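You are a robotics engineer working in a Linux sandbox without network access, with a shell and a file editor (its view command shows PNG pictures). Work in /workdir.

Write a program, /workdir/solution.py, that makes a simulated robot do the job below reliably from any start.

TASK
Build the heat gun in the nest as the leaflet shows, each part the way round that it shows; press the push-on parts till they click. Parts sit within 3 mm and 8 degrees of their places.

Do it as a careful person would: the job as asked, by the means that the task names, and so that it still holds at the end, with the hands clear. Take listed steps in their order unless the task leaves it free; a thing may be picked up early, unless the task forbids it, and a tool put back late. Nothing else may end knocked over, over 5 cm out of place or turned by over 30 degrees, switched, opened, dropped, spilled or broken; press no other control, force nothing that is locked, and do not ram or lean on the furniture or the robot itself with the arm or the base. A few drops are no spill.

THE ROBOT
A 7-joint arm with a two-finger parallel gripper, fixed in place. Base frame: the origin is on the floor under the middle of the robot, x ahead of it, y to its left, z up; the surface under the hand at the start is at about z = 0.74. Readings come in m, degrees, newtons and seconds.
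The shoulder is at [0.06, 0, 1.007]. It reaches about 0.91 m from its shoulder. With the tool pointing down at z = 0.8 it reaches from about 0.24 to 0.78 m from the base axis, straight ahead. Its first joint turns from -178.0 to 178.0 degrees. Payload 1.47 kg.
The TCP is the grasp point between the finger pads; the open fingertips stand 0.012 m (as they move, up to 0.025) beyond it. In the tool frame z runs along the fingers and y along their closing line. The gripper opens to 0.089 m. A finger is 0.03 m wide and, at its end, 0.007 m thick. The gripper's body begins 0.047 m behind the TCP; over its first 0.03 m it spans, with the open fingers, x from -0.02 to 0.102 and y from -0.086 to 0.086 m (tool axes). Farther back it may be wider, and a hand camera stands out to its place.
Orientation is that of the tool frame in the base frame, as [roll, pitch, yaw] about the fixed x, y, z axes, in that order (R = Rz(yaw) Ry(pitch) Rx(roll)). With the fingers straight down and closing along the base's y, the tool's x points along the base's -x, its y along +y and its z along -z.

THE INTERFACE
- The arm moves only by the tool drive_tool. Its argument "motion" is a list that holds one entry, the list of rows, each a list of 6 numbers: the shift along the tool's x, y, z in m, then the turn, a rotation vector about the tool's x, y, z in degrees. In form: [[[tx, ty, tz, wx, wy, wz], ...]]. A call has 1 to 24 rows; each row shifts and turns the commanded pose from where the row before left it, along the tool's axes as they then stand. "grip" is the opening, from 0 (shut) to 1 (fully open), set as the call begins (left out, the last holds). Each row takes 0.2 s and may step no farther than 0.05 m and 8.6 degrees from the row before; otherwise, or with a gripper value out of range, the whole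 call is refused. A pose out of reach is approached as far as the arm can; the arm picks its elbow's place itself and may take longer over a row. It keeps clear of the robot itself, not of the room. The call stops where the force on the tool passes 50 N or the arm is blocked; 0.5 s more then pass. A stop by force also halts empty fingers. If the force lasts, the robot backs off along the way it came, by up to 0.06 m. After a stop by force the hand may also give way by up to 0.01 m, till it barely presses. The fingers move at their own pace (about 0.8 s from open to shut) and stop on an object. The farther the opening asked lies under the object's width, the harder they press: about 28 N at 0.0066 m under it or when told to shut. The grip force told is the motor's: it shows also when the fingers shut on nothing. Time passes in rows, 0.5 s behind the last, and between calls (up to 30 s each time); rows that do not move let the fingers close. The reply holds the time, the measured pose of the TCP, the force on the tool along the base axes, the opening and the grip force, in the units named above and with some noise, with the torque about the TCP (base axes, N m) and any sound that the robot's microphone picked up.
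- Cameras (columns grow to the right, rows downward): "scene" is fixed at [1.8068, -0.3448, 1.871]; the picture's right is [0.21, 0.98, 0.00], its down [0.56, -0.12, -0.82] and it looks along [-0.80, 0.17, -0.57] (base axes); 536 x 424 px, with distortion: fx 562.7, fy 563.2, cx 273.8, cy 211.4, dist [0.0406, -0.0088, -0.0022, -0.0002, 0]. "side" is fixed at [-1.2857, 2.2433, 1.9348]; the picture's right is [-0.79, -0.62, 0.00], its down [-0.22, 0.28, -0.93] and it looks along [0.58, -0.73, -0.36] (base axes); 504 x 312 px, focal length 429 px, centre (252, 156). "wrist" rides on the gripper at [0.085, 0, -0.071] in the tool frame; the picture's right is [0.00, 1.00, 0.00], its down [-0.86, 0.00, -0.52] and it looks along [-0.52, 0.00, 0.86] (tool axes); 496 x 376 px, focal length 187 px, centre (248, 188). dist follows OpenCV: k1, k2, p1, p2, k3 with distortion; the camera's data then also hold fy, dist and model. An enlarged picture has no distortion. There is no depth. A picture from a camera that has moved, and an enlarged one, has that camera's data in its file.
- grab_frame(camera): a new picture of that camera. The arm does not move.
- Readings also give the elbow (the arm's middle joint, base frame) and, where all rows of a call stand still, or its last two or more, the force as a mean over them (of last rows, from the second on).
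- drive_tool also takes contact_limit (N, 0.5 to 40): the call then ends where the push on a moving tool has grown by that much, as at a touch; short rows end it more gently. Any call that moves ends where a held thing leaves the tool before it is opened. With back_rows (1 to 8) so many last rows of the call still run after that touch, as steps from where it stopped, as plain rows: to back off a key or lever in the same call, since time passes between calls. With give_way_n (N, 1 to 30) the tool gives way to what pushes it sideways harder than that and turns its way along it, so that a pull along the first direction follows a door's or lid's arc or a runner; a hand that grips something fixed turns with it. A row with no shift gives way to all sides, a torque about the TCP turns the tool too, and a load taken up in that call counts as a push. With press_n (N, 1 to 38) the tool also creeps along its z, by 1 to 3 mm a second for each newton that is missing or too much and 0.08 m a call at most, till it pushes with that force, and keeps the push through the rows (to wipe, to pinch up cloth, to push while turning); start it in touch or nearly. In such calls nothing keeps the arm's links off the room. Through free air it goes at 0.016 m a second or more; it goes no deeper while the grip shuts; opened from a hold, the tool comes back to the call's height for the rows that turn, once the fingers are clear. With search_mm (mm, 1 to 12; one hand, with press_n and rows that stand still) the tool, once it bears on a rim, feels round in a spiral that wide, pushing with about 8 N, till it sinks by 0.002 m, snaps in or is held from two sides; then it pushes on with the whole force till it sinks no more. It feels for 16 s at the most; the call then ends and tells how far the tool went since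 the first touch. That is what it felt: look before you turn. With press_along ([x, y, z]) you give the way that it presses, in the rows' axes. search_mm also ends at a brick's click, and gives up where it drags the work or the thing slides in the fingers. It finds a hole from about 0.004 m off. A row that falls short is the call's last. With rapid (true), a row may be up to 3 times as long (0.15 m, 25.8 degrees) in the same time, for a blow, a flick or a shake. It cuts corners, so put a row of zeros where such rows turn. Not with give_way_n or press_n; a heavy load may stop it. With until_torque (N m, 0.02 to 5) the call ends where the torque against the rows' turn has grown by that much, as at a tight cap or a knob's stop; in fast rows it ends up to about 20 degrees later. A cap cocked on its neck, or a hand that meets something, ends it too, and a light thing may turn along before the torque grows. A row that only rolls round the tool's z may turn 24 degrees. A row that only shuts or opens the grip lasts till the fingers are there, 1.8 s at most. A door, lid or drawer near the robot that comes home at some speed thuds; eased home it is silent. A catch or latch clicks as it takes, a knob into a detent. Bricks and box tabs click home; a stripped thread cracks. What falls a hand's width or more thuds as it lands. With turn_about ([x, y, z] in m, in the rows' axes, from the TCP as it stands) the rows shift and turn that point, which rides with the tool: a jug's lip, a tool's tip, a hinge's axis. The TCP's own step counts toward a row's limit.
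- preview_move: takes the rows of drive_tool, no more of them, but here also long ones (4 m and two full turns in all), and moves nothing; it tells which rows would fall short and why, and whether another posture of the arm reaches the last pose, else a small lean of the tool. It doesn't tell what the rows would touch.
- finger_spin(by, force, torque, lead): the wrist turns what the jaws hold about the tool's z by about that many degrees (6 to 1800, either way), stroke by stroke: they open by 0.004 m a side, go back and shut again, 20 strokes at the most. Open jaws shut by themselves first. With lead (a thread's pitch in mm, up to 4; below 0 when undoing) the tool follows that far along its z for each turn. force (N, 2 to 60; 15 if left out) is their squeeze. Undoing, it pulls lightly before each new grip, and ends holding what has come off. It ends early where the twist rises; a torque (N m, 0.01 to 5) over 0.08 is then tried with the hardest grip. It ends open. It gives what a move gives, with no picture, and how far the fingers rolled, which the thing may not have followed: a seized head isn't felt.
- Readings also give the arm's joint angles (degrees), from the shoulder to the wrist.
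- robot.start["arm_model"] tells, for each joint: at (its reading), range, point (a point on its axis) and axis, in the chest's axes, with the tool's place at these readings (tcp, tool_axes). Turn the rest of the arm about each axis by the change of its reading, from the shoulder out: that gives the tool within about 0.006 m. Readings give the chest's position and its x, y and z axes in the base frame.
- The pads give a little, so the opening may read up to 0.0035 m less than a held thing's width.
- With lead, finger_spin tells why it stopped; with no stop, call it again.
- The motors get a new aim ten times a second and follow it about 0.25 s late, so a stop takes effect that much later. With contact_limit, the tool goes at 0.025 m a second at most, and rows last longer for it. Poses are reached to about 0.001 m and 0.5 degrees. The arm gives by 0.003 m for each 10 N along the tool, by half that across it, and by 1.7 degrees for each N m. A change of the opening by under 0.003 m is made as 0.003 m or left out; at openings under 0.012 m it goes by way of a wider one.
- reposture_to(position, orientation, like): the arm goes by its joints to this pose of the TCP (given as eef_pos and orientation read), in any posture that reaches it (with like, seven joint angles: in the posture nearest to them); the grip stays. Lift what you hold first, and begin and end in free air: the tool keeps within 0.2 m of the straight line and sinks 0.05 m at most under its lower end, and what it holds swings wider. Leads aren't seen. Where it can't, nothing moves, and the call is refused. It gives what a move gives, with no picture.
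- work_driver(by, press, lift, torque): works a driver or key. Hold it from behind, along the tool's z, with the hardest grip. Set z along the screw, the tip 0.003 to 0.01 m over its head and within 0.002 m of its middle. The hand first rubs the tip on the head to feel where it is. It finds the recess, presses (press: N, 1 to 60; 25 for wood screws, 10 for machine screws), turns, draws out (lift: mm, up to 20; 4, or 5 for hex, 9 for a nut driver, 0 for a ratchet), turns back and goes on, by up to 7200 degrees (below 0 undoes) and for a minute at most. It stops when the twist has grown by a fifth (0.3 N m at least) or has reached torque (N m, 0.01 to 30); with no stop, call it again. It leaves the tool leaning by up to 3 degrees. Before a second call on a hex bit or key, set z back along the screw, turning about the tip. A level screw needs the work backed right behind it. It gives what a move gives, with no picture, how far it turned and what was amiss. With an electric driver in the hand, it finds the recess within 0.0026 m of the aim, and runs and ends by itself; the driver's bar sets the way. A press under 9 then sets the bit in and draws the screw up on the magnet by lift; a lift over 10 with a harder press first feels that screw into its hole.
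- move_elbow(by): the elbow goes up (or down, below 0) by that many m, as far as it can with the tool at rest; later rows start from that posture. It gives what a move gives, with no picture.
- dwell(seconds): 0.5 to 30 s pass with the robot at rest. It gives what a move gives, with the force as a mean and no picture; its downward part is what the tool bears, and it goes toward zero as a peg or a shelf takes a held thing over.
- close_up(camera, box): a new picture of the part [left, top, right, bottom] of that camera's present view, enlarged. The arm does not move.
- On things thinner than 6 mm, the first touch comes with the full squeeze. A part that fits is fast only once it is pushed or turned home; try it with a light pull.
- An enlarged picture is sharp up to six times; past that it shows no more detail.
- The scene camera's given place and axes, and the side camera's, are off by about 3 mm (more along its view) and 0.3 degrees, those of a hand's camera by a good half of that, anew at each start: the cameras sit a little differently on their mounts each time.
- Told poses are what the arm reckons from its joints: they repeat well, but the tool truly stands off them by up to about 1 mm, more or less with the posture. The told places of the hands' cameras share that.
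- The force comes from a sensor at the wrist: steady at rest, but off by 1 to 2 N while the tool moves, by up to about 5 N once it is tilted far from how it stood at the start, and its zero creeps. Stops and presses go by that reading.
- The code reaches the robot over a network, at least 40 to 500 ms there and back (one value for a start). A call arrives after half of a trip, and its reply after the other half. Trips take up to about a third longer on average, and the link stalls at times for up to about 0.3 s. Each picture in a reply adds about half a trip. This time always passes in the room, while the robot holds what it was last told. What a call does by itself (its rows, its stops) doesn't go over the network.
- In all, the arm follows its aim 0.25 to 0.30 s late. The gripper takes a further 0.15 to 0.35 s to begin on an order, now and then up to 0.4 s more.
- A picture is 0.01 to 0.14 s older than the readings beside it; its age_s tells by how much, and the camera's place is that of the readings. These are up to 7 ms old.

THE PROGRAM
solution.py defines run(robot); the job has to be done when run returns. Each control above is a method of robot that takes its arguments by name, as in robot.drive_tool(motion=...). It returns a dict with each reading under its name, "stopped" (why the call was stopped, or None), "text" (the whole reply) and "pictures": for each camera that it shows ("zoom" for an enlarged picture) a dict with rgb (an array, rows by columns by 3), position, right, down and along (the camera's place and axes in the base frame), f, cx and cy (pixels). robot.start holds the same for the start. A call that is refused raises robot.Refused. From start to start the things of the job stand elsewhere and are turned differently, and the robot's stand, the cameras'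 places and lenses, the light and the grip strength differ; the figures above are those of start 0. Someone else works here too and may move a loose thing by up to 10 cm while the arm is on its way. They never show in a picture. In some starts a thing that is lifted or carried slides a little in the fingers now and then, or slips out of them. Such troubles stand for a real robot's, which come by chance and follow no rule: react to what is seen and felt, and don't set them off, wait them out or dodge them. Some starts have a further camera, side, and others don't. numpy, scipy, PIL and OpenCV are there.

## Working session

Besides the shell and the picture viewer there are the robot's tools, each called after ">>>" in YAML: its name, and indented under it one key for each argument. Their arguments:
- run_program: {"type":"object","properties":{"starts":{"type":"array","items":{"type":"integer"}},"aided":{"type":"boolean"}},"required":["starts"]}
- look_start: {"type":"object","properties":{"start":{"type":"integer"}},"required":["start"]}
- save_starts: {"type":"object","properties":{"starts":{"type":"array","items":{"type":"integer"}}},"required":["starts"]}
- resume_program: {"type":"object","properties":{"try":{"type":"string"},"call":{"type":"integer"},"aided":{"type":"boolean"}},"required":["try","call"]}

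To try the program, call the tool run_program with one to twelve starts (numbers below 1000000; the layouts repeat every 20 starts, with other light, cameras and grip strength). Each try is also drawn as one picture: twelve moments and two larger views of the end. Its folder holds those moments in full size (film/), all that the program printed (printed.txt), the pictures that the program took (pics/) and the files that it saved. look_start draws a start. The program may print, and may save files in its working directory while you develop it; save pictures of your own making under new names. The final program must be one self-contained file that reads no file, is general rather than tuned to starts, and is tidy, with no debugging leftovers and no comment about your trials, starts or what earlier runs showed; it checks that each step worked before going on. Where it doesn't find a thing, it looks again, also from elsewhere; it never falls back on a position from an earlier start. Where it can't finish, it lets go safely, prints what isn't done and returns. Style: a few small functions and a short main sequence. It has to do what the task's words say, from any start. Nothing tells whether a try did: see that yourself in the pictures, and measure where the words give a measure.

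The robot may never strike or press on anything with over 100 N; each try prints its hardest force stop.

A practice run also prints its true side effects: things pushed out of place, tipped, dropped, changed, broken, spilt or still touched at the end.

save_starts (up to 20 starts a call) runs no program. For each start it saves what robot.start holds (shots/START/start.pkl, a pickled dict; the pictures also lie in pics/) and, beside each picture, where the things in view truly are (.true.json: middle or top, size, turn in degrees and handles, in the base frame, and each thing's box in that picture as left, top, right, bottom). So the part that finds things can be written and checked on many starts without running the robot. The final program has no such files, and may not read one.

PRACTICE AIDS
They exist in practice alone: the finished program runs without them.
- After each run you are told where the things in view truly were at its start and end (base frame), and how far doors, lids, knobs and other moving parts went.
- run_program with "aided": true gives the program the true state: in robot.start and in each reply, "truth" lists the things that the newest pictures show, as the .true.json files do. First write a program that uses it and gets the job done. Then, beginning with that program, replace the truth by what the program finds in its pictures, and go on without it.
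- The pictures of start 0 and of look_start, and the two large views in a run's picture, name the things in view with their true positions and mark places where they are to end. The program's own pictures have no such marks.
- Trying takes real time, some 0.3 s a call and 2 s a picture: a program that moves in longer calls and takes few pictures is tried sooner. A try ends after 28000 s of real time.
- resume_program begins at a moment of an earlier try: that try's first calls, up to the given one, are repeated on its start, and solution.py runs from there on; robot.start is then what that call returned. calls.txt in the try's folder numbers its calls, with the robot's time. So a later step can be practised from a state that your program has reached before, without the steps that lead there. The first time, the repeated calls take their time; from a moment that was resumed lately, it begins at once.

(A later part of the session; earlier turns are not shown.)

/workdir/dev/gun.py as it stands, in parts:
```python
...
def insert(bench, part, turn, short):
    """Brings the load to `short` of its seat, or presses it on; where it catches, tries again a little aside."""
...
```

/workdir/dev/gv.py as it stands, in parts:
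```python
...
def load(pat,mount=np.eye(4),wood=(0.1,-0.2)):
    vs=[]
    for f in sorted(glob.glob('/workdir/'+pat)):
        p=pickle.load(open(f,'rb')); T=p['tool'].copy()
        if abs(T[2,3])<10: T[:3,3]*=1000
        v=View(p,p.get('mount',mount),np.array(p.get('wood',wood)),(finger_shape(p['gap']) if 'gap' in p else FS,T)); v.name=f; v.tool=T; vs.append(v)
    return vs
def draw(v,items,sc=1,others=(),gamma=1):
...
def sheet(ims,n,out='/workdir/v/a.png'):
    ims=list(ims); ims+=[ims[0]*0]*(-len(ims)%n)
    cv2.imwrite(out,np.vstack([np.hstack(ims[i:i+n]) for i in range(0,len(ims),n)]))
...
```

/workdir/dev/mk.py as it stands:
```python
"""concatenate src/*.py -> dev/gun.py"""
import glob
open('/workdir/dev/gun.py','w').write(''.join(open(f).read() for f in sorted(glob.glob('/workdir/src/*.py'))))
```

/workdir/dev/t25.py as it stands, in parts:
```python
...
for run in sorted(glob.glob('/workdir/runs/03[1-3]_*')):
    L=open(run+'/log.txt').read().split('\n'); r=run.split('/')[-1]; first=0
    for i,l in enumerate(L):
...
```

```bash
cd /workdir && cat src/f_finding.py
```

```text
# ---------------------------------------------------------------- finding things

TILES = (310, 270), (530, 330), (760, 360)
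HEADROOM = 108
SURE = 0.36


class Bench:
    """The table, what is known of the things on it, and the ways to look at them."""

    def __init__(self, arm):
        self.arm, self.table, self.top = arm, 740, None
        self.leaflet, self.nest, self.rack = fixtures()
        self.parts = gun_parts()
        self.things = {thing.name: thing for thing in [self.leaflet, self.nest, self.rack, *self.parts]}

    def known(self, *but):
        """Shapes and poses of all that has been found and is not in the hand."""
        return [(thing.shape, thing.pose) for thing in self.things.values() if thing.pose is not None and thing not in (self.arm.load, *but)]

    def shift(self, thing, T):
        """Gives a thing a new pose; the parts that are seated on it follow."""
        for part in self.parts:
            if part.seated and part.base == thing.name:
                self.shift(part, T @ inv(thing.pose) @ part.pose)
        thing.pose = T

    def seat(self, part):
        """The part's place on its base, as that stands now."""
        base = self.things[part.base]
        return base.pose @ inv(base.seat) @ part.seat

    def relief(self, place, *but):
        return Relief(place, self.table, self.known(*but))

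    def bulk(self):
        """Points on the hand and on what it holds, in the tool's frame."""
        load = [apply(self.arm.held, self.arm.load.shape.corners)] if self.arm.load else []
        return np.concatenate([hand(self.arm.gap), *load])

    def skyline(self, points):
        """How high things may stand near these points. A loose one may have been moved by 10 cm."""
        height = self.table
        for thing in self.things.values():
            if thing.pose is not None and thing not in (self.arm.load, self.leaflet):
                loose = thing in self.parts and not thing.seated and thing.name not in RACK_PLACES
                near = norm(points[:, :2] - thing.centre[:2], axis=1) < thing.shape.radius + (100 if loose else 30)
                height = np.maximum(height, near * apply(thing.pose, thing.shape.corners)[:, 2].max())
        return height

    def raised(self, tool, barely=False):
        """The pose, lifted till it clears all that lies on the table."""
        points = apply(tool, self.bulk())
        floor = self.skyline(points) + 14 if barely else self.table + HEADROOM
        return pose(z=max(0, (floor - points[:, 2]).max())) @ tool

    def leaflet_room(self, tool):
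        if self.leaflet.pose is None:
            return np.inf
        planes = self.leaflet.shape.faces[-1] @ inv(self.leaflet.pose)
        return (apply(tool, self.bulk()) @ planes[:, :3].T + planes[:, 3]).max(1).min()

    def route(self, goal, farthest):
        """Poses that lead up, round the shoulder at no more than a distance, and down to the goal. A load is carried low and slowly."""
        shoulder, laden, ends = self.arm.shoulder, self.arm.load is not None, []
        pace = 0.4 if laden else 1
        for tool, lean_and_twist in (self.arm.tool, self.arm.twist_posture()), (goal, posture(goal, self.arm.shoulder)):
            arm = tool[:3, 3] - shoulder
            level = min(self.arm.tool[2, 3], goal[2, 3]) if laden else self.raised(tool)[2, 3]
            ends.append(np.r_[min(norm(arm[:2]), farthest), bearing(arm), level - shoulder[2], lean_and_twist])
        change = np.abs(ends[1] - ends[0])
        count = int(max(norm(change[:3] * [1, 10, 1]) / 36, (change[1] + norm(change[3:])) / 7.2) / pace) + 2
        arc = [from_posture(shoulder + apply(pose(rz=azimuth), [r, 0, z]), rest, shoulder) for r, azimuth, z, *rest in np.linspace(*ends, count)]
        keys = [self.arm.aim, *[self.raised(T, barely=laden) for T in (self.arm.aim, *arc, goal)], goal]
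        return [T for a, b in zip(keys, keys[1:]) for T in between(a, b, 40 * pace)]

    def travel(self, goal, gap=None):
        options = {"grip": min(1, float(gap) / FULL_GAP)} if gap else {}
        routes = [self.route(goal, farthest) for farthest in (900, 600, 520, 440)]
        if not self.arm.follow(max(routes, key=lambda route: min(25, *map(self.leaflet_room, route))), **options):
            raise Trouble("the arm was stopped on its way")

    def straighten(self):
        """Unwinds the arm, high over the table, if it has wound up."""
        if abs(self.arm.reply["joint angles"][2]) > 50:
            out = unit((self.arm.tool[:3, 3] - self.arm.shoulder) * [1, 1, 0])
            self.travel(from_posture(np.r_[(self.arm.shoulder + 400 * out)[:2], self.table + 300], (0, 0, 0), self.arm.shoulder))
            self.arm.unwind()

    def overlook(self, point, twists=(0, 60, -60, 120, -120), height=200):
        """Brings the camera over a point of the table, or as near as the arm can."""
        def cost(tool):
            return strain(self.raised(tool), self.arm.shoulder) + max(0, 30 - self.leaflet_room(self.raised(tool)))
        tools = [from_posture(np.r_[point[:2], self.table], (0, lean, twist), self.arm.shoulder) for lean in (0, 15, -15, -30) for twist in twists]
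        tools = [pose(*height * unit(Z - aslant * tool[:3, 2])) @ tool @ pose(*-CAMERA) for tool in tools for aslant in (0, 9)]
        with suppress(Trouble):
            self.travel(self.raised(min(tools, key=cost)), FULL_GAP)

    def scan(self, shift=0):
        """Wide views and enlarged tiles of the whole table."""
        views = []
        self.straighten()
        for azimuth in np.arange(90, -91, -30) * np.sign(bearing(self.arm.tool[:3, 3] - self.arm.shoulder) + 0.1) + shift:
            station = pose(*self.arm.shoulder[:2], self.table, rz=azimuth)
            self.travel(station @ pose(580, 0, 430, ry=-25) @ DOWN @ pose(*-CAMERA), FULL_GAP)
            views.append([self.arm.view(), *[self.arm.view(apply(station, r * X), size) for r, size in TILES]])
        wide, tiles = [row[0] for row in views], [tile for row in views for tile in row[1:]]
        self.arm.wood = wood_colour(tiles)
        for view in wide + tiles:
            view.wood = self.arm.wood
        self.top = table_top(tiles, self.table)
        return wide, tiles

    def on_table(self, point, margin=0):
        column, row = np.clip(apply(inv(GROUND), point)[:2], 0, np.array(self.top.shape[::-1]) - 1).astype(int)
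        return grown(self.top, -margin - 1)[row, column]

    def free_spots(self, part):
        """Places on the table with room around them, the handiest first."""
        taken = ~self.top.astype(bool) * np.uint8(1)
        for shape, T in *self.known(part), (MUZZLE_ROOM, self.nest.pose):
            cv2.fillConvexPoly(taken, cv2.convexHull(apply(inv(GROUND) @ T, shape.corners)[:, :2].astype(np.int32)), 1)
        room = cv2.distanceTransform(1 - taken, cv2.DIST_L2, 5)[::5, ::5].T.ravel() * GROUND[0, 0]
        spots = apply(pose(z=self.table) @ GROUND, grid(range(0, taken.shape[1], 5), range(0, taken.shape[0], 5)))
        merit = (np.minimum(room, part.shape.radius + 60) - 0.15 * np.abs(norm((spots - self.arm.shoulder)[:, :2], axis=1) - 420)
                 - 0.03 * norm(spots - part.centre, axis=1))
        merit[room < 0.7 * part.shape.radius + 20] = -np.inf
        while merit.max() > -np.inf:
            yield spots[merit.argmax()]
            merit[norm(spots - spots[merit.argmax()], axis=1) < 100] = -np.inf

    def spots(self, views):
        """Where the views show something on the table that is not known yet."""
        return patches(unknown_cells(views, self.table, self.known()), self.table)

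    def find_large(self, thing, wide, tiles):
        """Looks for a large thing around the patches of its colour."""
        found = []
        for spot, _ in patches(ground(tiles, self.table, self.known(), thing.colour) & self.top, self.table)[:4]:
            view = min(wide, key=lambda view: norm(view.eye - spot))
            rough, first = recognise(thing, view, thing.rests[:1], spot, 0.9 * thing.shape.radius, self.known())
            if rough is not None and self.on_table(apply(rough, thing.shape.centre)):
                for reach in 5, 10:
                    T, score = fit(thing.shape, rough, [tile for tile in tiles if tile.shows(thing.shape, rough)] or [view], FLAT, reach, self.known())
                    found.append((T, 0.3 * first + 0.7 * score))
        T, score = max(found, key=lambda entry: entry[1], default=(None, 0))
        thing.pose = T if score > SURE else None

    def find_rack(self, wide, tiles):
        """Looks for the rack with the parts that it holds."""
        load = [solid for name, place in RACK_PLACES.items() for solid in placed(place, *self.things[name].shape.solids)]
        full = Thing("full rack", "brown", Shape(self.rack.shape.solids[0], *load, bulk=self.rack.shape.solids[1:], step=2.5))
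        self.find_large(full, wide, tiles)
        if full.pose is not None:
            self.rack.pose = full.pose
            for name, place in RACK_PLACES.items():
                self.things[name].pose = full.pose @ place

    def calibrate(self):
        """Measures the nest, the table's height and the camera's mount."""
        views, finger_views = [], []
        for twist in 120, 40, -40, -120:
            self.overlook(self.nest.centre, [twist], 230)
            views += [self.arm.view(apply(self.nest.pose, point), 130) for point in ([25, 0, -25], [139, 0, -25], [60, -155, -25])]
            finger_views.append(self.arm.view(self.arm.tool[:3, 3], 90))
        self.nest.pose, self.arm.mount = calibrate(self.nest.shape, self.nest.pose, views, finger_views)
        self.table = self.nest.pose[2, 3] - NEST_HEIGHT

    def identify(self, spots, every_rest):
        """Looks closely at each spot and shares the spots out among the missing parts."""
        missing = [part for part in self.parts if part.pose is None]
        found = []
        for spot, radius in sorted(spots, key=lambda entry: bearing(entry[0])):
            self.overlook(spot)
            view = self.arm.view(spot, 2 * radius + 70)
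            if any(norm(other - spot) < radius + 15 for other, _ in self.spots([view])):
                found.append([recognise(part, view, part.rests[:None if every_rest or part.origin is not None else 1], spot, radius + 10, self.known())
                              for part in missing])
        if found:
            for i, j in zip(*linear_sum_assignment([[score ** 2 for _, score in row] for row in found], maximize=True)):
                if found[i][j][1] > SURE:
                    missing[j].pose = found[i][j][0]

    def look_around(self, part, hint):
        """Looks for a missing part at and around a pose."""
        middle = apply(hint, part.shape.centre)
        self.overlook(middle, height=200 + part.shape.radius)
        close, wide = self.arm.view(middle, 2 * part.shape.radius + 70), self.arm.view(middle, 2 * part.shape.radius + 240)
        T, score = search(part, close, [about(middle, pose(rz=yaw)) @ hint for yaw in range(-30, 31, 6)], 25, self.known())
        if score > 1.3 * SURE:
            part.pose = T
        elif part.shape.radius > 100:
            self.find_large(part, [wide], [wide])
        else:
            self.identify(self.spots([wide]), every_rest=True)

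    def find_again(self, part, hints):
        """Looks for a part near the poses where it was last known, and else all over the table."""
        was, part.pose = part.pose, None
        try:
            for hint in was, *hints:
                if part.pose is None:
                    self.look_around(part, hint)
            if part.pose is None:
                self.survey()
        finally:
            found, part.pose = part.pose, was
        part.seated = part.seated and norm(apply(found, part.shape.centre) - part.centre) < 12
        self.shift(part, found)

    def find_missing(self, shift, every_rest):
        wide, tiles = self.scan(shift)
        for thing in self.leaflet, self.nest, self.things["lower half"], self.things["upper half"]:
            if thing.pose is None:
                self.find_large(thing, wide, tiles)
        if self.rack.pose is None:
            self.find_rack(wide, tiles)
        if self.leaflet.pose is not None and self.nest.pose is not None:
            if np.allclose(self.arm.mount, pose()):
                self.calibrate()
            self.identify(self.spots(tiles), every_rest)

    def survey(self):
        """Finds whatever is missing, looking again from other places if need be."""
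        for shift in 0, 15, -8:
            with suppress(Trouble):
                self.find_missing(shift, every_rest=shift < 0)
            missing = [name for name, thing in self.things.items() if thing.pose is None]
            if not missing:
                return
        raise Hopeless("not found: " + ", ".join(missing))
```

```bash
cd /workdir && cat src/g_building.py
```

```text
# ---------------------------------------------------------------- building

SEARCH = [(0, 0), (0.8, 0), (-0.8, 0), (0, 0.7), (0, -0.7), (1.6, 0), (-1.6, 0), (1.1, 1.2), (-1.1, 1.2), (-1.1, -1.2), (1.1, -1.2)]


def measure_hold(bench):
    """Measures how the load sits in the fingers, and tells how far it has moved in them. Most likely it slides up or down."""
    arm, part = bench.arm, bench.arm.load
    view = arm.view(apply(arm.tool @ arm.held, part.shape.centre), 2 * part.shape.radius + 15)
    tool = view.fingers[1]
    upright = tool @ swing(Z, -tool[2, :3] * [1, 0, 1])
    T, _ = locate(part.shape, tool @ arm.held, [view], (0.35, 0.2, 0.9, 0.5, 2, 0.5), (2, 0.5, 5, 1, 10, 1), bench.known(), upright)
    arm.held, before = inv(tool) @ T, arm.held
    return norm((arm.held - before) @ np.r_[part.shape.centre, 1])


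def sight(bench, thing, goal, point, size, gap=None, sides=(0,)):
    """Measures a thing from overhead, on the way to a pose of the load (or of the bare tool), and again from there."""
    arm, views = bench.arm, []
    for side in sides:
        tool = goal @ inv(arm.held)
        aside = bench.raised(pose(*side * tool[:3, 1] - 75 * unit(tool[:3, 0] * [1, 1, 0])) @ tool)
        bench.travel(aside if strain(aside, arm.shoulder) < np.inf and bench.leaflet_room(aside) > 15 else bench.raised(tool), gap)
        views.append(arm.view(point, size))
    if arm.load:
        measure_hold(bench)
    bench.travel(goal @ inv(arm.held))
    if len(sides) == 1:
        views.append(arm.view(point, size))
    guess, slack, loose = thing.pose, (3, 3, 1, 0.5, 0.5, 5), (8, 8, 1, 0.5, 0.5, 10)
    if thing.seated and thing.name.endswith("half"):
        x, y, _, _, _, yaw = unpose(inv(bench.nest.pose) @ guess)
        guess, slack, loose = bench.nest.pose @ pose(x, y, rz=yaw), (1.5, 1.5, 0.4, 0.25, 0.25, 1), (5, 5, 2, 2, 2, 3)
    elif thing.seated:
        slack, loose = (1.5, 1.5, 1, 1, 1, 1), (5,) * 6
    T, _ = locate(thing.shape, guess, views, slack, loose, bench.known(), bench.nest.pose)
    if max(match(view, thing.shape, T, bench.known()) for view in (views if thing.seated else views[-1:])) < 0.8 * SURE:
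        raise Lost(thing)
    return T


def take(bench, part, move):
    """Looks at the part once more, and takes it up as planned."""
    arm, part.pose = bench.arm, move.source
    gap = open_gap(move.width, move.spread)
    rise = apply(part.pose, part.shape.corners)[:, 2].max() - apply(part.pose @ move.grasp, hand(gap))[:, 2].min()
    part.pose = sight(bench, part, pose(z=rise + 12) @ part.pose @ move.grasp, part.centre, 2 * part.shape.radius + 15, gap)
    tool = part.pose @ move.grasp
    arm.settle(pose(z=rise + 2) @ tool, Z)
    arm.line(tool, 3, contact_limit=6)
    if norm(arm.tool[:3, 3] - tool[:3, 3]) > 2.5:
        raise Trouble("the fingers met something")
    x, _, z, _, ry, _ = unpose(inv(arm.tool) @ tool)
    arm.grip(0)
    if not -4 < arm.gap - move.width < 1.5:
        raise Trouble("the grip missed")
    arm.load, arm.held = part, pose(x, 0, z, 0, ry, 0) @ inv(move.grasp)
    part.origin, part.seated, part.clicked = part.pose, False, False


def let_go(bench, spread):
    arm, part = bench.arm, bench.arm.load
    part.pose, arm.load, arm.held = arm.tool @ arm.held, None, pose()
    arm.grip(open_gap(arm.gap, spread))


def lay_down(bench, goal):
    """Stands the load on the table or in the rack."""
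    arm, part = bench.arm, bench.arm.load
    bench.travel(pose(z=35) @ goal @ inv(arm.held))
    measure_hold(bench)
    tool = goal @ inv(arm.held)
    for limit in 2.5, 5:
        if arm.tool[2, 3] > tool[2, 3] + 2:
            arm.line(pose(z=-1.5) @ tool, 3, contact_limit=limit)
    let_go(bench, 5.5)
    part.pose = goal


def way_in(bench, part):
    return bench.nest.pose[:3, :3] @ (-Z if part.push is None else part.push)


def entry(bench, part, turn, back):
    """The tool's pose that holds the load so far before its seat."""
    return pose(*-back * way_in(bench, part)) @ bench.seat(part) @ turn @ inv(bench.arm.held)


def line_up(bench, part, turn):
    """Brings the load over the place where it enters, and measures its base and the hold there."""
    arm, base, way = bench.arm, bench.things[part.base], way_in(bench, part)
    above = pose(z=6 if way[2] < -0.5 else 45) @ entry(bench, part, turn, part.depth + 2) @ arm.held
    if part.base == "heater":
        seen = sight(bench, base, above, apply(base.pose, 105 * Z), 75, sides=(60, -60))
    elif part.name == "upper half":
        bench.travel(above @ inv(arm.held))
        seen = base.pose
    else:
        seen = sight(bench, base, above, apply(bench.seat(part), part.shape.centre) + 12 * way, max(120 if part.push is None else 75, 2 * part.shape.radius))
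    bench.shift(base, seen)
    measure_hold(bench)


def lack(bench, part, turn):
    """How far the load still has to go to its seat."""
    return way_in(bench, part) @ (entry(bench, part, turn, 0) - bench.arm.tool)[:3, 3]


def offsets(bench, part):
    """Small shifts across the way in, to be tried in turn: first along the line of sight, where the eye is least sure."""
    way = way_in(bench, part)
    side = unit(np.cross(way, bench.arm.tool[:3, :3] @ (apply(bench.arm.held, part.shape.centre) - CAMERA)))
    return [pose(*a * np.cross(side, way) + b * side) for a, b in SEARCH]


def press_on(bench, part):
    """Presses the load onto its seat. True if it has clicked, or rests there and needs a harder push than the grip can give."""
    arm, large = bench.arm, part.name == "upper half"
    with suppress(Lost):
        arm.press_home(way_in(bench, part), (10, 18) if large else (10, 20, 30, 38))
        return arm.clicked or large or part.push[2] and measure_hold(bench) > 1.5
    return True


def insert(bench, part, turn, short):
    """Brings the load to `short` of its seat, or presses it on; where it catches, tries again a little aside."""
    arm, way = bench.arm, way_in(bench, part)
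    for aside in offsets(bench, part):
        arm.settle(aside @ entry(bench, part, turn, part.depth + 2), way)
        arm.line(aside @ entry(bench, part, turn, short - 0.7), 1.5, contact_limit=5)
        if part.push is None and lack(bench, part, turn) < max(short + 2.5, 5.5):
            return
        if part.push is not None and lack(bench, part, turn) < min(7.5, 0.3 * part.depth + 3.5):
            if press_on(bench, part):
                return
        arm.line(aside @ entry(bench, part, turn, part.depth + 3), 3)
        measure_hold(bench)
    raise Trouble(f"the {part.name} does not go in")


def follow_motor(bench):
    """Measures how far the motor, and with it the housing, has been pushed along."""
    motor = bench.things["motor"]
    view = bench.arm.view(motor.centre, 70)
    T, _ = locate(motor.shape, motor.pose, [view], (3, 1, 0.2, 0.1, 0.1, 1), (8, 1.5, 0.2, 0.1, 0.1, 2), bench.known(), bench.nest.pose)
    bench.shift(bench.things["lower half"], T @ inv(motor.pose) @ bench.things["lower half"].pose)


def thread_wheel(bench, wheel, turn):
    """Slides the wheel onto the shaft. The light housing gives way rather than pushes back, so the eye tells how far it is on."""
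    arm, way = bench.arm, way_in(bench, wheel)
    for aside in offsets(bench, wheel):
        arm.line(entry(bench, wheel, turn, wheel.depth + 3), 3)
        follow_motor(bench)
        measure_hold(bench)
        aside, rest = pose(z=0.3) @ aside, wheel.depth + 1
        arm.settle(aside @ entry(bench, wheel, turn, rest), way)
        for attempt in range(5):
            start, goal = (aside @ entry(bench, wheel, turn, back) for back in (rest, max(rest - 6, 1)))
            stir = 1.1 * (attempt == 1 and rest > wheel.depth - 3)
            rows = between(start, goal, 0.8 - 0.45 * stir)
            arm.follow([pose(*stir * (np.cos(0.7 * i) * Z + np.sin(0.7 * i) * np.cross(way, Z))) @ T for i, T in enumerate(rows)], contact_limit=3)
            follow_motor(bench)
            rest, before = lack(bench, wheel, turn), rest
            if rest < 2.8:
                return
            if attempt and rest > before - 1.5:
                break
        arm.line(aside @ entry(bench, wheel, turn, wheel.depth + 3), 2)
        line_up(bench, wheel, turn)
    raise Trouble("the wheel does not go on")


def squeeze_wheel(bench):
    """Presses the wheel home with one finger on its hub and the other behind the vane ring."""
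    arm, housing = bench.arm, bench.things["lower half"]
    grasp = min([pose(63.7, 0, 21.2, ry=-10) @ pose(rz=side) @ DOWN for side in (90, -90)], key=lambda T: strain(housing.pose @ T, arm.shoulder))
    bench.shift(housing, sight(bench, housing, housing.pose @ grasp @ pose(z=-35), apply(housing.pose, [70, 0, 0]), 130, 78.8))
    for along in 0, -1.2, 1.2:
        tool = housing.pose @ pose(along) @ grasp
        arm.settle(tool @ pose(z=-28), Z)
        arm.line(tool, 2, contact_limit=5)
        if arm.tool[2, 3] < tool[2, 3] + 4:
            arm.grip(0)
            arm.press_home(housing.pose[:3, 0], (4, 10, 18, 26, 34))
            arm.grip(78.8)
            break
    arm.line(arm.aim @ pose(z=-30), 3)
    true_up(bench, housing)


def press_down(bench, part):
    """Presses a part home with the shut fingertips."""
    arm, top = bench.arm, apply(part.pose, (95, 0, 29) if part.name == "upper half" else part.shape.middle * 2)
    tool = from_posture(top + finger_tip(0) * Z, (0, 0, 0), arm.shoulder)
    bench.travel(pose(z=15) @ tool, 0.1)
    arm.line(pose(z=-3) @ tool, 1.5, contact_limit=5)
    arm.press_home(-Z, (20, 30, 38))


def true_up(bench, half):
    """Slides the housing back to its place in the nest if it has been pushed out of it."""
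    def move_housing(T):
        bench.shift(housing, T)
        bench.shift(half, T)

    arm, housing = bench.arm, bench.things["lower half"]
    grasp = min([pose(43, 0, -6, rz=side) @ DOWN @ pose(z=-finger_tip(58)) for side in (0, 180)], key=lambda T: strain(bench.nest.pose @ T, arm.shoulder))
    for allowed in 1, 1.2, 1.5, 2.2:
        move_housing(sight(bench, half, pose(z=45) @ half.pose @ grasp, apply(half.pose, [70, -20, 0]), 170, 72))
        x, y, z, _, _, yaw = unpose(inv(bench.nest.pose) @ housing.pose)
        if max(abs(x), abs(y), abs(y + 3 * yaw), z - 1) < allowed:
            return
        arm.line(housing.pose @ grasp, 4, contact_limit=6)
        arm.grip(55)
        arm.line(bench.nest.pose @ grasp, 1, contact_limit=8)
        arm.grip(66)
        move_housing(bench.nest.pose)
    raise Trouble("the housing does not sit in the nest")


def plan_seating(bench, part):
    goal, way = bench.seat(part), way_in(bench, part)
    path = [-back * way for back in (part.depth / 2, part.depth + 2)] if abs(way[2]) < 0.5 else []
    return plan_move(part, [goal @ T for T in part.alike], bench.relief(part.centre, part), bench.relief(goal[:3, 3], part),
                     bench.arm.shoulder, path, 6 * (part.push is None))


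def ways_to_lay(part, keeping):
    """Ways to lay a part down, each as a cost, poses and yaws: righted, on another side, or, at the cost `keeping`, just turned round."""
    def way_off(T):
        return min(angle(T[2, :3], (part.seat @ U)[2, :3]) for U in part.alike)

    same = min([part.pose @ U for U in part.alike], key=lambda T: round(abs(T[2, 1]), 1))
    ways = [(keeping, [settled(part.shape, same)], range(120, 241, 30))]
    for rest, tilt in product(part.rests, (0, 15, 25, 35)):
        gain = way_off(same) - way_off(rest)
        if gain > 25 or part.turns == 1 and gain > -15 and angle(rest[2, :3], same[2, :3]) > 30:
            ways.append((3 + way_off(rest) / 45 + tilt / 15 + 10 * (gain < 25), tipped(part.shape, rest, tilt), range(0, 360, 30)))
    return sorted(ways, key=lambda way: way[0])


def plan_turning(bench, part, keeping):
    """The best move that lays the part on a free spot."""
    here, shoulder, best = bench.relief(part.centre, part), bench.arm.shoulder, NO_MOVE
    for spot in islice(bench.free_spots(part), 2):
        there, swept = bench.relief(spot, part), bearing(spot - shoulder) - bearing(part.centre - shoulder)
        for cost, poses, yaws in ways_to_lay(part, keeping):
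            move = plan_move(part, [pose(*spot, rz=swept + yaw) @ T for T in poses for yaw in yaws], here, there, shoulder)
            if move.merit - cost > best.merit:
                best = move._replace(merit=move.merit - cost)
            if best.merit > 0:
                return best
    return best


def lay_anew(bench, part, move):
    if move is NO_MOVE:
        raise Trouble(f"the {part.name} can't be taken up")
    take(bench, part, move)
    lay_down(bench, move.goal)
    part.pose = pose(*part.centre[:2], bench.table) @ settled(part.shape, part.pose)


def clear_muzzle(bench):
    """Moves aside the small parts that the gun's front end would come to hang over."""
    planes = MUZZLE_ROOM.faces[0] @ inv(bench.nest.pose)
    for part in bench.parts:
        if not part.seated and part.name not in RACK_PLACES and (planes @ np.r_[part.centre, 1]).max() < part.shape.radius < 50:
            lay_anew(bench, part, plan_turning(bench, part, 0))


def build_in(bench, part):
    """Carries a part to its seat, or, if no grasp does that well, lays it down another way."""
    if part.name == "heater":
        clear_muzzle(bench)
    if part.name == "upper half" and norm(part.centre - bench.nest.centre) > 120:
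        true_up(bench, bench.things[part.base])
    arm, move = bench.arm, plan_seating(bench, part)
    turning = plan_turning(bench, part, 10 if part.origin is None else 24) if move.merit < 1 else NO_MOVE
    if turning.merit >= move.merit:
        return lay_anew(bench, part, turning)
    take(bench, part, move)
    turn, arm.clicked = inv(bench.seat(part)) @ move.goal, False
    line_up(bench, part, turn)
    if part.name == "fan wheel":
        thread_wheel(bench, part, turn)
    else:
        insert(bench, part, turn, move.short)
    let_go(bench, 2.2)
    part.pose, part.seated, part.clicked = bench.seat(part), True, arm.clicked


def drive_home(bench, part):
    """Presses a push-on part that has not clicked yet."""
    try:
        if part.name == "fan wheel":
            squeeze_wheel(bench)
        else:
            press_down(bench, part)
    finally:
        part.clicked = bench.arm.clicked


def check_seat(bench, part):
    """Looks whether a part sits in its place; if not, it counts as loose again."""
    if part.name.endswith("half") and part.done:
        return true_up(bench, part)
    tool, seat = from_posture(part.centre, (0, 0, bench.arm.twist_posture()[2].clip(-150, 150)), bench.arm.shoulder), bench.seat(part)
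    tool[2, 3] = bench.nest.pose[2, 3] + 80
    T = sight(bench, part, tool, part.centre, 2 * part.shape.radius + 15, FULL_GAP)
    off = norm(apply(T, part.shape.centre) - apply(seat, part.shape.centre))
    tilt = angle(T[:3, 2], seat[:3, 2]) if part.turns == ROUND else norm(unpose(inv(T) @ seat)[3:])
    if off > 3 + 4 * part.clicked or tilt > 8 + 4 * part.clicked or not (part.done or part.name == "fan wheel"):
        part.pose, part.seated = T, False


def recover(bench, trouble, part):
    """Frees the hand after a mishap, and finds again what was lost."""
    arm, lost = bench.arm, getattr(trouble, "thing", part)
    hints = []
    if arm.load is lost and isinstance(trouble, Lost):
        hints = [lost.origin]
        let_go(bench, 0)
    elif arm.load:
        lay_down(bench, arm.load.origin)
    else:
        arm.grip(open_gap(arm.gap, 2.2))
    arm.line(bench.raised(arm.aim))
    bench.find_again(lost, hints)


def fit_part(bench, part):
    """Builds a part in unless it is in already, checks it, and starts over after a mishap."""
    trouble = None
    for _ in range(9):
        try:
            if trouble:
                recover(bench, trouble, part)
            trouble = None
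            bench.straighten()
            if not part.seated:
                build_in(bench, part)
            if part.seated and not part.done:
                drive_home(bench, part)
            if part.seated:
                check_seat(bench, part)
            if part.done:
                return
        except Trouble as mishap:
            trouble = mishap
    raise Hopeless(f"the {part.name} could not be fitted")


def stand_clear(bench):
    """Puts down whatever is in the hand, and lifts the hand away."""
    arm = bench.arm
    with suppress(Trouble):
        if arm.load:
            lay_down(bench, arm.load.origin)
    with suppress(Trouble):
        if arm.load:
            arm.line(pose(z=-300) @ arm.aim, 5, contact_limit=4)
            let_go(bench, 5)
        arm.line(pose(z=40) @ bench.raised(arm.aim))


def run(robot):
    bench = Bench(Arm(robot))
    inner, outer = bench.parts[:12], bench.parts[12:]
    try:
        bench.survey()
        for part in 2 * inner + 2 * outer:  # each second round looks the work over
            fit_part(bench, part)
    except (Hopeless, Trouble) as reason:
        print(f"Stopped: {reason}. Not fitted:", ", ".join(part.name for part in bench.parts if not part.done))
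    stand_clear(bench)
```

```bash
cd /workdir && cat dev/wrapper.py; cat dev/dbg.py; cat dev/t30.py; cat dev/ed.py
```

```text
import sys; sys.path.insert(0,'/workdir/dev')
from dbg import *
def run(robot): whole(robot)
"""dev wrapper: tracing, checkpoints"""
import sys,os,pickle,time,importlib,functools,traceback
sys.path.insert(0,'/workdir/dev')
import mk, gun
from gun import *
np.set_printoptions(precision=2,suppress=True,linewidth=200)
S=dict(n=0,pic=0,arm=None,bench=None,depth=0)
def P(*a):
    with open('log.txt','a') as f: f.write(' '*S['depth']+' '.join(str(x) for x in a)+'\n')
def f1(v,n=1): return '['+' '.join(f'{x:.{n}f}' for x in v)+']'
class Rob:
    def __init__(s,r): s.r=r; s.start=r.start; s.Refused=r.Refused
    def __getattr__(s,name):
        f=getattr(s.r,name)
        def g(**k):
            try: r=f(**k)
            except s.r.Refused as e: P('REFUSED',name,e); raise
            S['n']+=1
            if name!='close_up':
                rows=np.array(k['motion'][0]) if 'motion' in k else np.zeros((0,6))
                opt={a:(round(b,3) if isinstance(b,float) else b) for a,b in k.items() if a not in ('motion','press_along')}
                if 'eef_pos' not in r: P(name,r['text']); return r
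                extra=[l for l in r['text'].split('\n') if l.split(':')[0] not in ('time','eef_pos','orientation','contact_force','torque','finger_gap','grasp_force','joint angles','elbow','chest position','chest axes','mean force',"joints allow a turn about the tool's z of",'') and not l.startswith('truth')]
                P(f"#{S['n']} t{r['time']:.0f} {len(rows)}r {f1(rows[:,:3].sum(0)*1000)} {opt or ''} -> {f1(np.array(r['eef_pos'])*1000)} F{f1(r['contact_force'])} M{f1(r['torque'],2)} J{f1(r['joint angles'][2::2]+r['joint angles'][5:6],0)} g{r['finger_gap']*1000:.1f}/{r['grasp_force']:.0f}",' | '.join(extra)[:400])
            return r
        return g
def wrap_fn(obj,name,show):
    f=getattr(obj,name)
    @functools.wraps(f)
    def g(*a,**k):
        t=time.process_time(); r=f(*a,**k); show(r,time.process_time()-t,*a,**k); return r
    setattr(obj,name,g)
def trace(obj,name,label):
    f=getattr(obj,name)
    def g(*a,**k):
        P('>',name,label(*a,**k)); S['depth']+=1
        try: return f(*a,**k)
        except gun.Trouble as e: P('!!',name,e); raise
        finally: S['depth']-=1
    setattr(obj,name,g)
def nameof(shape):
    return next((n for n,t in S['bench'].things.items() if t.shape is shape),'?')
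def draw(v,items,others=()):
    im=np.ascontiguousarray(v.rgb[...,::-1])
    for s,T in items:
        p,n=v.seen(s,T,others)
        if len(p)<3: continue
        o,w=v.edge_offsets(v.project(p),n,max(.8,.15*v.f/norm(v.eye-p.mean(0))))
        for u,ww in zip(v.project(p),w): cv2.circle(im,tuple((u*16).astype(int)),12,(255,255,0) if ww>.4 else (255,0,255),-1,cv2.LINE_AA,4)
    return im
def on_view(v,t,arm,*a):
    S['pic']+=1; v.n=S['n']; os.makedirs('w',exist_ok=True); b=S['bench']
    pickle.dump(dict(rgb=v.rgb,f=v.f,centre=v.centre,camera=v.camera,tool=v.fingers[1],gap=arm.gap,wood=v.wood,mount=arm.mount,held=arm.held,load=arm.load and arm.load.name,poses={n:t.pose for n,t in b.things.items()}),open(f'w/{v.n}.pkl','wb'))
def on_fit(r,t,shape,T,views,slack=None,reach=2,others=(),axes=np.eye(4)):
    if sys._getframe(2).f_code.co_name in ('search','<listcomp>','locate'): return
    c=apply(T,shape.centre); F=pose(*c,*unpose(axes)[3:]); d=unpose(inv(F)@r[0]@inv(T)@F)
    P('fit',nameof(shape),[v.n for v in views][:4],f1(d,2),f'score {r[1]:.2f}',f1([gun.match(v,shape,r[0],others) for v in views[:4]],2))
    os.makedirs('fit',exist_ok=True)
    if len(views)<=3:
        for v in views: cv2.imwrite(f'fit/{v.n}.png',draw(v,[(shape,r[0])],others))
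def on_plan(m,t,part,goals,here,there,sh,*a):
    if m is gun.NO_MOVE: P('plan',part.name,'NONE',f'{t:.1f}s'); return
    U=inv(S['bench'].nest.pose)@m.goal@m.grasp
    P('plan',part.name,f'{t:.1f}s merit {m.merit:.1f} w{m.width} spread {m.spread} short {m.short:.1f} tip',f1(apply(U,[0,0,finger_tip(m.width)])),'z',f1(U[:3,2],2),'x',f1(U[:3,0],2),'pick',f1(posture(m.source@m.grasp,sh),0),'place',f1(posture(m.goal@m.grasp,sh),0))
def on_search(r,t,thing,view,*a):
    if r[1]>.3: P('search',thing.name,view.n,f'{r[1]:.2f}',f1(apply(r[0],thing.shape.centre)))
wrap_fn(gun.Arm,'view',on_view); wrap_fn(gun,'fit',on_fit); wrap_fn(gun,'locate',lambda r,t,sh,T,vs,sl,lo,ot,ax:on_fit(r,t,sh,T,vs,sl,2,ot,ax)); wrap_fn(gun,'plan_move',on_plan); wrap_fn(gun,'search',on_search)
wrap_fn(gun,'calibrate',lambda r,t,sh,T,vs,fv:P('calibrated nest',f1(unpose(r[0]),2),'mount',f1(unpose(r[1]),2),f1([gun.match(v,sh,r[0],()) for v in vs],2),f1([gun.match(v,*v.fingers,()) for v in fv],2)))
def on_line(r,t,arm,poses,**k):
    g=poses[-1]
    if S['bench'].nest.pose is not None and len(poses)>1 and norm(poses[-2][:3,3]-g[:3,3])<4: P('   lack(gun)',f1((apply(g,25*Z)-apply(arm.tool,25*Z))@(S['bench'].nest.pose[:3,:3]),2),f1(unpose(inv(arm.tool)@g)[3:],2))
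wrap_fn(gun.Arm,'follow',on_line)
for n,f in list(vars(gun).items()):
    if n not in ('way_in','entry','lack','offsets','let_go') and callable(f) and hasattr(f,'__code__') and f.__code__.co_varnames[:1]==('bench',) and f.__code__.co_argcount:
        trace(gun,n,lambda b,*a,**k: getattr(a[0],'name','') if a else '')
_sh=gun.Bench.shift
def shift(b,th,T):
    if th.name=='lower half' and th.seated and sys._getframe(1).f_code.co_name!='_sh': P('housing at',f1(unpose(inv(b.nest.pose)@T)))
    _sh(b,th,T)
gun.Bench.shift=shift
ARM=('mount','wood','held','shoulder','camera','lens')
def checkpoint(name):
    b=S['bench']; a=b.arm
    st=dict(n=S['n'],arm={k:getattr(a,k) for k in ARM},load=a.load and a.load.name,table=b.table,top=b.top,things={n:(t.pose,t.seated,t.clicked) for n,t in b.things.items()})
    pickle.dump(st,open(f'cp_{name.replace(" ","_")}.pkl','wb')); P(f'== checkpoint {name} call {S["n"]}')
def begin(robot,cp=None):
    sys.tracebacklimit=-2
    r=Rob(robot)
    if cp:
        st=pickle.load(open('/workdir/runs/'+cp,'rb')); r.start=dict(robot.start); r.start['pictures']={'wrist':st['arm']['lens']}
        if 'eef_pos' not in r.start or 'chest position' not in r.start: r.start.update(robot.dwell(seconds=0.5)); r.start['pictures']={'wrist':st['arm']['lens']}; st['n']+=1
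    a=gun.Arm(r); b=gun.Bench(a); S['bench']=b
    if cp:
        for k,v in st['arm'].items(): setattr(a,k,v)
        S['n']=st['n']; b.table,b.top=st['table'],st['top']; a.load=st['load'] and b.things[st['load']]
        for n,(T,s,*c) in st['things'].items(): b.things[n].pose,b.things[n].seated,b.things[n].clicked=T,s,bool(c and c[0])
        if a.held is None or not a.load: a.held=pose()
        if cp<'018':
            b.nest.pose=b.nest.pose@pose(z=1)
            for p in b.parts:
                if p.seated: p.pose=b.nest.pose@p.seat
    return b
def whole(robot):
    sys.tracebacklimit=None; del sys.tracebacklimit
    r=Rob(robot); B=gun.Bench
    def mk_bench(a): S['bench']=B(a); return S['bench']
    gun.Bench=mk_bench
    fp=gun.fit_part
    def fit_part(b,p):
        if p is b.parts[0] and not p.seated: checkpoint('survey')
        again=p.done; fp(b,p); checkpoint(p.name+' 2'*again)
    gun.fit_part=fit_part
    t=time.time()
    try: gun.run(r)
    except Exception: P('CRASH',traceback.format_exc()); print('CRASH, see log')
    finally: P(f'== end real {time.time()-t:.0f}s cpu {time.process_time():.0f}s')
TN={'lower half':'lower housing half','heater':'heater cartridge','motor':'fan motor','switch':'trigger switch','board':'speed board','cutout':'ceramic cutout','inlet':'mains inlet','capacitor':'block capacitor','upper half':'upper housing half','nozzle':'spot nozzle','knob':'heat knob'}
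def droptest(robot,names=None,lo=.15,hi=.8,clear=False):
    """practice only: opens the hand during each part's first carry, to exercise the recovery"""
    rng=np.random.default_rng(int(abs(robot.start['eef_pos'][0]*1e4))+int(time.time())%1000); dropped=set()
    fo=gun.Arm.follow
    def follow(a,poses,**k):
        if a.load and a.load.name not in dropped and len(poses)>12 and not k and (names is None or a.load.name in names):
            dropped.add(a.load.name); part=a.load
            G=[apply(inv(S['bench'].nest.pose)@T@a.held,part.shape.centre) for T in poses]
            ok=[i for i in range(2,len(poses)-3) if not(-70<G[min(i+3,len(G)-1)][0]<280 and -240<G[min(i+3,len(G)-1)][1]<100)] if clear else range(int(lo*len(poses)),int(hi*len(poses)))
            n=int(rng.choice(list(ok) or [2])); S['watch']=TN.get(part.name,part.name)
            m=max(1,n-20); fo(a,poses[:m]); fo(a,poses[m:n]) if n>m else 0
            a.load=None; a.drive(poses[n:n+2],grip=min(1,(a.gap+14)/88.8)); a.grip(0); a.load=part
            P('TESTDROP',part.name,f'row {n}/{len(poses)}','gun frame',f1(apply(inv(S['bench'].nest.pose)@a.tool@a.held,part.shape.centre),0)); raise gun.Lost(part)
        return fo(a,poses,**k)
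    gun.Arm.follow=follow
    cu=robot.close_up
    class R2:
        start=robot.start; Refused=robot.Refused
        def __getattr__(s,n): return getattr(robot,n)
        def close_up(s,**k):
            r=cu(**k)
            for t in r.get('truth') or []:
                if t.get('name')==S.get('watch') and str(t.get('centre'))!=S.get('last'):
                    S['last']=str(t.get('centre')); P('TRUTH',t['name'],t.get('centre'),'yaw',t.get('yaw'),'tilt',t.get('tilt'),t.get('foot_top_z'))
            return r
    fp=gun.fit_part; seen=set()
    def fit_part(b,p):
        if p.name in seen: return
        seen.add(p.name); t=S['n']
        try: fp(b,p); P('RESULT',p.name,'ok',S['n']-t)
        except gun.Hopeless as e:
            P('RESULT',p.name,'FAILED',e)
            if p.name in ('lower half','heater','motor','upper half'): raise
            gun.stand_clear(b); del b.things[p.name]; b.parts.remove(p)
        S['watch']=None
    gun.fit_part=fit_part
    whole(R2())

def circle(b,middle,size,h=260):
    vs=[]
    for tw in (0,120,-120):
        tool=from_posture(np.r_[middle[:2],b.table],(0,0,tw),b.arm.shoulder)
        tool=pose(*(0.33*h*tool[:3,0]+h*Z))@tool@pose(*-CAMERA)
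        with suppress(gun.Trouble): b.travel(b.raised(tool),FULL_GAP)
        vs.append(b.arm.view(middle,size))
    return vs
def dropdata(robot):
    """practice only: drops parts over the nest and the rack and takes pictures of them"""
    seed=int(abs(robot.start['eef_pos'][0]*1e4)+abs(robot.start['eef_pos'][1]*1e5))+int(time.time())%1000
    rng=np.random.default_rng(seed); last={}
    cu=robot.close_up
    class R2:
        start=robot.start; Refused=robot.Refused
        def __getattr__(s,n): return getattr(robot,n)
        def close_up(s,**k):
            r=cu(**k)
            for t in r.get('truth') or []: last[t.get('name')]=t
            return r
    def run(r):
        b=gun.Bench(gun.Arm(r)); b.survey(); k=int(rng.choice([1,2,3,4,4,5]))
        for p in b.parts[:k]: gun.fit_part(b,p)
        rest=[p for p in b.parts[k:] if p.name!='upper half']; rng.shuffle(rest)
        rest=sorted(rest[:8],key=lambda p:p.name not in RACK_PLACES); out=[]
        for p in rest:
            try:
                b.straighten(); move=gun.plan_seating(b,p)
                if move.merit<-6: move=gun.plan_turning(b,p,10)
                gun.take(b,p,move); a=b.arm
                rack=rng.random()<(.7 if p.name in RACK_PLACES else .15)
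                spot=apply(b.rack.pose,[rng.uniform(-70,70),rng.uniform(-55,55),0]) if rack else apply(b.nest.pose,[rng.uniform(-15,175),rng.uniform(-180,45),0])
                T=(move.source if rack else move.goal)@inv(a.held); T=pose(*(np.r_[spot[:2],b.table]-apply(T@a.held,p.shape.centre)))@T
                T=b.raised(T,barely=rng.random()<.6); b.travel(pose(10,10)@T)
                a.load=None; a.drive([pose(5,5)@T,T],grip=min(1,(a.gap+10)/88.8)); a.held=pose(); p.pose=None
                a.line(b.raised(pose(z=30)@a.aim)); last.pop(TN.get(p.name,p.name),None)
                wide=circle(b,np.r_[spot[:2],b.table+25],280); t=last.get(TN.get(p.name,p.name))
                close=circle(b,np.array(t['centre'])*1000+rng.normal(0,3,3),2*p.shape.radius+40,200) if t and t['centre'][2]>.7 else []
                out.append(dict(name=p.name,spot=spot,rack=rack,truth=t,wide=[v.n for v in wide],close=[v.n for v in close],table=b.table)); pickle.dump(out,open('drops.pkl','wb'))
                P('DROP',p.name,'rack' if rack else 'nest',f1(spot,0),t and (t['centre'],t['yaw'],t['tilt']))
                del b.things[p.name]; b.parts.remove(p)
            except gun.Trouble as e:
                P('SKIP',p.name,e); b.arm.load=None; b.arm.held=pose(); b.arm.grip(88); b.arm.line(b.raised(b.arm.aim))
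    gun.run=run
    whole(R2())
import sys; sys.path.insert(0,'/workdir/dev')
from gv import *
import multiprocessing as mp
cv2.setNumThreads(1)
mode=sys.argv[1]; pick=sys.argv[2:]
D=[(f.split('/')[-2],d) for f in sorted(glob.glob('/workdir/runs/041_start*/drops.pkl')) for d in pickle.load(open(f,'rb')) if d['close']]
D=[(i,r,d) for i,(r,d) in enumerate(D) if not pick or str(i) in pick]
def job(a):
    i,run,d=a; rng=np.random.default_rng(i); p=things[d['name']]; c=np.array(d['truth']['centre'])*1000
    vs=[ld(run,n) for n in d[mode]]
    if mode=='wide' and not all(v.inside(v.project(c),15) for v in vs): return None
    spot=np.r_[c[:2]+rng.uniform(-1,1,2)*(8 if mode=='close' else 38),d['table']+(30 if mode=='wide' else c[2]-d['table']+rng.uniform(-10,10))]
    t=time.process_time(); T,s=search_tumbled(p,vs,spot,20 if mode=='close' else 65,vs[0].others); t=time.process_time()-t
    if T is None: return f'{i} {run[9:]} {p.name} NONE',cv2.resize(draw(vs[0],[]),(248,188))
    q=apply(T,p.shape.corners); err=apply(T,p.shape.middle)-c
    im=draw(vs[0],[(p.shape,T)],1,vs[0].others)
    if mode=='wide':
        u=vs[0].project(spot); im=cv2.getRectSubPix(im,(248,188),tuple(map(float,u)))
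    im=cv2.resize(im,(248,188),interpolation=cv2.INTER_AREA); cv2.putText(im,f'{i} {s:.2f}',(2,12),0,.45,(0,0,255),1)
    if len(pick)>0 and mode=='close':
        im=np.hstack([cv2.getRectSubPix(draw(v,[(p.shape,T)],1,v.others),(260,240),(248.,188.)) for v in vs]); cv2.putText(im,f'{i} {s:.2f}',(2,12),0,.45,(0,0,255),1)
        o=vs[0].others; print(i,p.name,[f'{sc*support(p.shape,U,sc,vs,o):.1f}' for ax in (0*X,X,Y,Z) for U,sc in [fit(p.shape,T@about(p.shape.middle,pose(0,0,0,*180*ax)),vs,(5,5,5,12,12,12),1,o)]])
    tilt=angle(T[:3,2],Z); dt=abs(tilt-d['truth']['tilt']); dt=min(dt,abs(180-tilt-d['truth']['tilt'])) if len(p.alike)>p.turns else dt
    return f"{i} {run[9:]} {p.name} s{s:.2f} err {norm(err):.1f} tilt {tilt:.0f}/{d['truth']['tilt']} {t:.0f}s {'BAD' if norm(err)>4 else 'tilt' if dt>6 else ''}",im
R=[r for r in mp.Pool(2).map(job,D,1) if r]
for r in R: print(r[0])
sheet([r[1] for r in R],2 if pick and mode=='close' else min(7,len(R)))
def sub(f,a,b,n=1):
    f='/workdir/'+f; s=open(f).read(); assert s.count(a)>=1,(f,a); assert n==0 or s.count(a)==n,(f,a,s.count(a)); open(f,'w').write(s.replace(a,b))
def cut(f,a,b,new):
    f='/workdir/'+f; s=open(f).read(); i=s.index(a); j=s.index(b,i) if b else len(s); open(f,'w').write(s[:i]+new+s[j:])
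```

```bash
cd /workdir && for f in runs/0{2,3,4}*_start*/log.txt; do case $f in *039*) continue;; esac; awk -v f=${f#runs/} '/> build_in|> take/{p=$0} /left the tool/{gsub(/^ +/,"",p); print f, p}' $f; done | sed 's/\/log.txt//' | column -c 200; cat /tmp/wide.txt; ls ph15 ph15b | head -60 | tr '\n' ' '; cat dev/gv.py
```

```text
ph15: air_grille_0.pkl air_grille_1.pkl air_grille_2.pkl air_grille_3.pkl air_grille_4.pkl block_capacitor_0.pkl block_capacitor_1.pkl block_capacitor_2.pkl block_capacitor_3.pkl block_capacitor_4.pkl ceramic_cutout_0.pkl ceramic_cutout_1.pkl ceramic_cutout_2.pkl ceramic_cutout_3.pkl fan_motor_0.pkl fan_motor_1.pkl fan_motor_2.pkl fan_motor_3.pkl fan_motor_4.pkl fan_wheel_0.pkl fan_wheel_1.pkl fan_wheel_2.pkl grip_pad_0.pkl grip_pad_1.pkl grip_pad_2.pkl grip_pad_3.pkl grip_pad_4.pkl heat_shield_0.pkl heat_shield_1.pkl heat_shield_2.pkl heat_shield_3.pkl heat_shield_4.pkl heater_cartridge_0.pkl heater_cartridge_1.pkl heater_cartridge_2.pkl knob_0.pkl knob_1.pkl knob_2.pkl knob_3.pkl knob_4.pkl lower_housing_half_0.pkl lower_housing_half_1.pkl lower_housing_half_2.pkl lower_housing_half_3.pkl lower_housing_half_4.pkl mains_inlet_0.pkl mains_inlet_1.pkl mains_inlet_2.pkl mains_inlet_3.pkl mains_inlet_4.pkl nest_0.pkl nest_1.pkl nest_2.pkl nest_3.pkl nest_4.pkl speed_board_0.pkl speed_board_1.pkl speed_board_2.pkl spot_nozzle_0.pkl import mk
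from gun import *
import pickle,glob,time,tr
np.set_printoptions(precision=2,suppress=True,linewidth=170)
M15=pose(-.1,.22,2.43,.14,-.05,.04)
FS=finger_shape(88.8)
def load(pat,mount=np.eye(4),wood=(0.1,-0.2)):
    vs=[]
    for f in sorted(glob.glob('/workdir/'+pat)):
        p=pickle.load(open(f,'rb')); T=p['tool'].copy()
        if abs(T[2,3])<10: T[:3,3]*=1000
        v=View(p,p.get('mount',mount),np.array(p.get('wood',wood)),(finger_shape(p['gap']) if 'gap' in p else FS,T)); v.name=f; v.tool=T; vs.append(v)
    return vs
def draw(v,items,sc=1,others=(),gamma=1):
    im=cv2.resize(np.ascontiguousarray(v.rgb[...,::-1]),None,fx=sc,fy=sc,interpolation=cv2.INTER_CUBIC)
    if gamma!=1: im=(255*(im/255.)**gamma).astype('uint8')
    for s,T in items:
        if T is None: continue
        p,n=v.seen(s,T,others)
        if len(p)<3: continue
        o,w=v.edge_offsets(v.project(p),n,max(.8,.15*v.f/norm(v.eye-p.mean(0))))
        for u,ww in zip(v.project(p),w):
            cv2.circle(im,tuple((((u+.5)*sc-.5)*16).astype(int)),12,(255,255,0) if ww>.4 else (255,0,255),-1,cv2.LINE_AA,4)
    return im
def sheet(ims,n,out='/workdir/v/a.png'):
    ims=list(ims); ims+=[ims[0]*0]*(-len(ims)%n)
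    cv2.imwrite(out,np.vstack([np.hstack(ims[i:i+n]) for i in range(0,len(ims),n)]))
NAMES={'lower half':'lower housing half','heater':'heater cartridge','motor':'fan motor','switch':'trigger switch','board':'speed board','cutout':'ceramic cutout','inlet':'mains inlet','capacitor':'block capacitor','upper half':'upper housing half','nozzle':'spot nozzle','knob':'heat knob'}
WOOD={0:(.07,-.16),2:(.075,-.11),5:(.12,-.2),13:(.11,-.2),19:(.135,-.28),6:(.093,-.2)}
things={t.name:t for t in [*fixtures(),*gun_parts()]}
def ld(run,n):
    d=pickle.load(open(glob.glob(f'/workdir/runs/{run}*/w/{n}.pkl')[0],'rb')); c=d['camera']
    v=View(dict(rgb=d['rgb'],f=d['f'],cx=d['centre'][0]+.5,cy=d['centre'][1]+.5,right=c[:3,0],down=c[:3,1],along=c[:3,2],position=c[:3,3]/1000),pose(),d['wood'],(finger_shape(round(d['gap'],1)),d['tool'])); v.d=d
    v.others=[(things[n].shape,T) for n,T in d['poses'].items() if T is not None]; return v
def delta(shape,T0,T,ax=np.eye(4)):
    F=pose(*apply(T0,shape.centre),*unpose(ax)[3:]); return unpose(inv(F)@T@inv(T0)@F)bash: column: command not found
```

```bash
cd /workdir && for f in runs/0{2,3,4}*_start*/log.txt; do case $f in *039*) continue;; esac; awk -v f=${f#runs/} '/> build_in|> take/{p=$0} /left the tool/{gsub(/^ +/,"",p); print f, p}' $f; done | sed 's/\/log.txt//; s/> take //' | tr '\n' ';'; python - <<'E'
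import sys; sys.path.insert(0,'dev')
from gv import *
vs=load('ph15/ceramic_cutout_*.pkl')+load('ph15b/*cutout*.pkl')
print(len(vs))
ims=[cv2.resize(draw(v,[]),(372,282)) for v in vs][:8]
sheet(ims,4)
E
```

```text
023_start15 capacitor;033_start6 upper half;037_start11 fan wheel;040_start29 motor;040_start34 fan wheel;040_start34 fan wheel;040_start37 fan wheel;040_start37 fan wheel;041_start19 lower half;041_start46 heat shield;041_start50 motor;041_start50 fan wheel;041_start53 lower half;041_start53 grip pad;4
```

View /workdir/v/a.png

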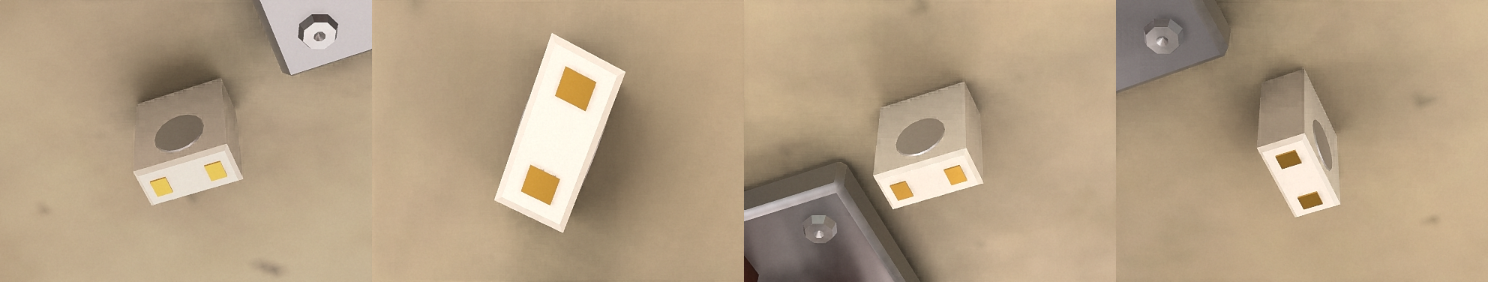

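```bash
cd /workdir && for i in $(seq 56); do pgrep -f t30.py >/dev/null || break; sleep 10; done; cat /tmp/wide.txt
```

```text
(no output)
```

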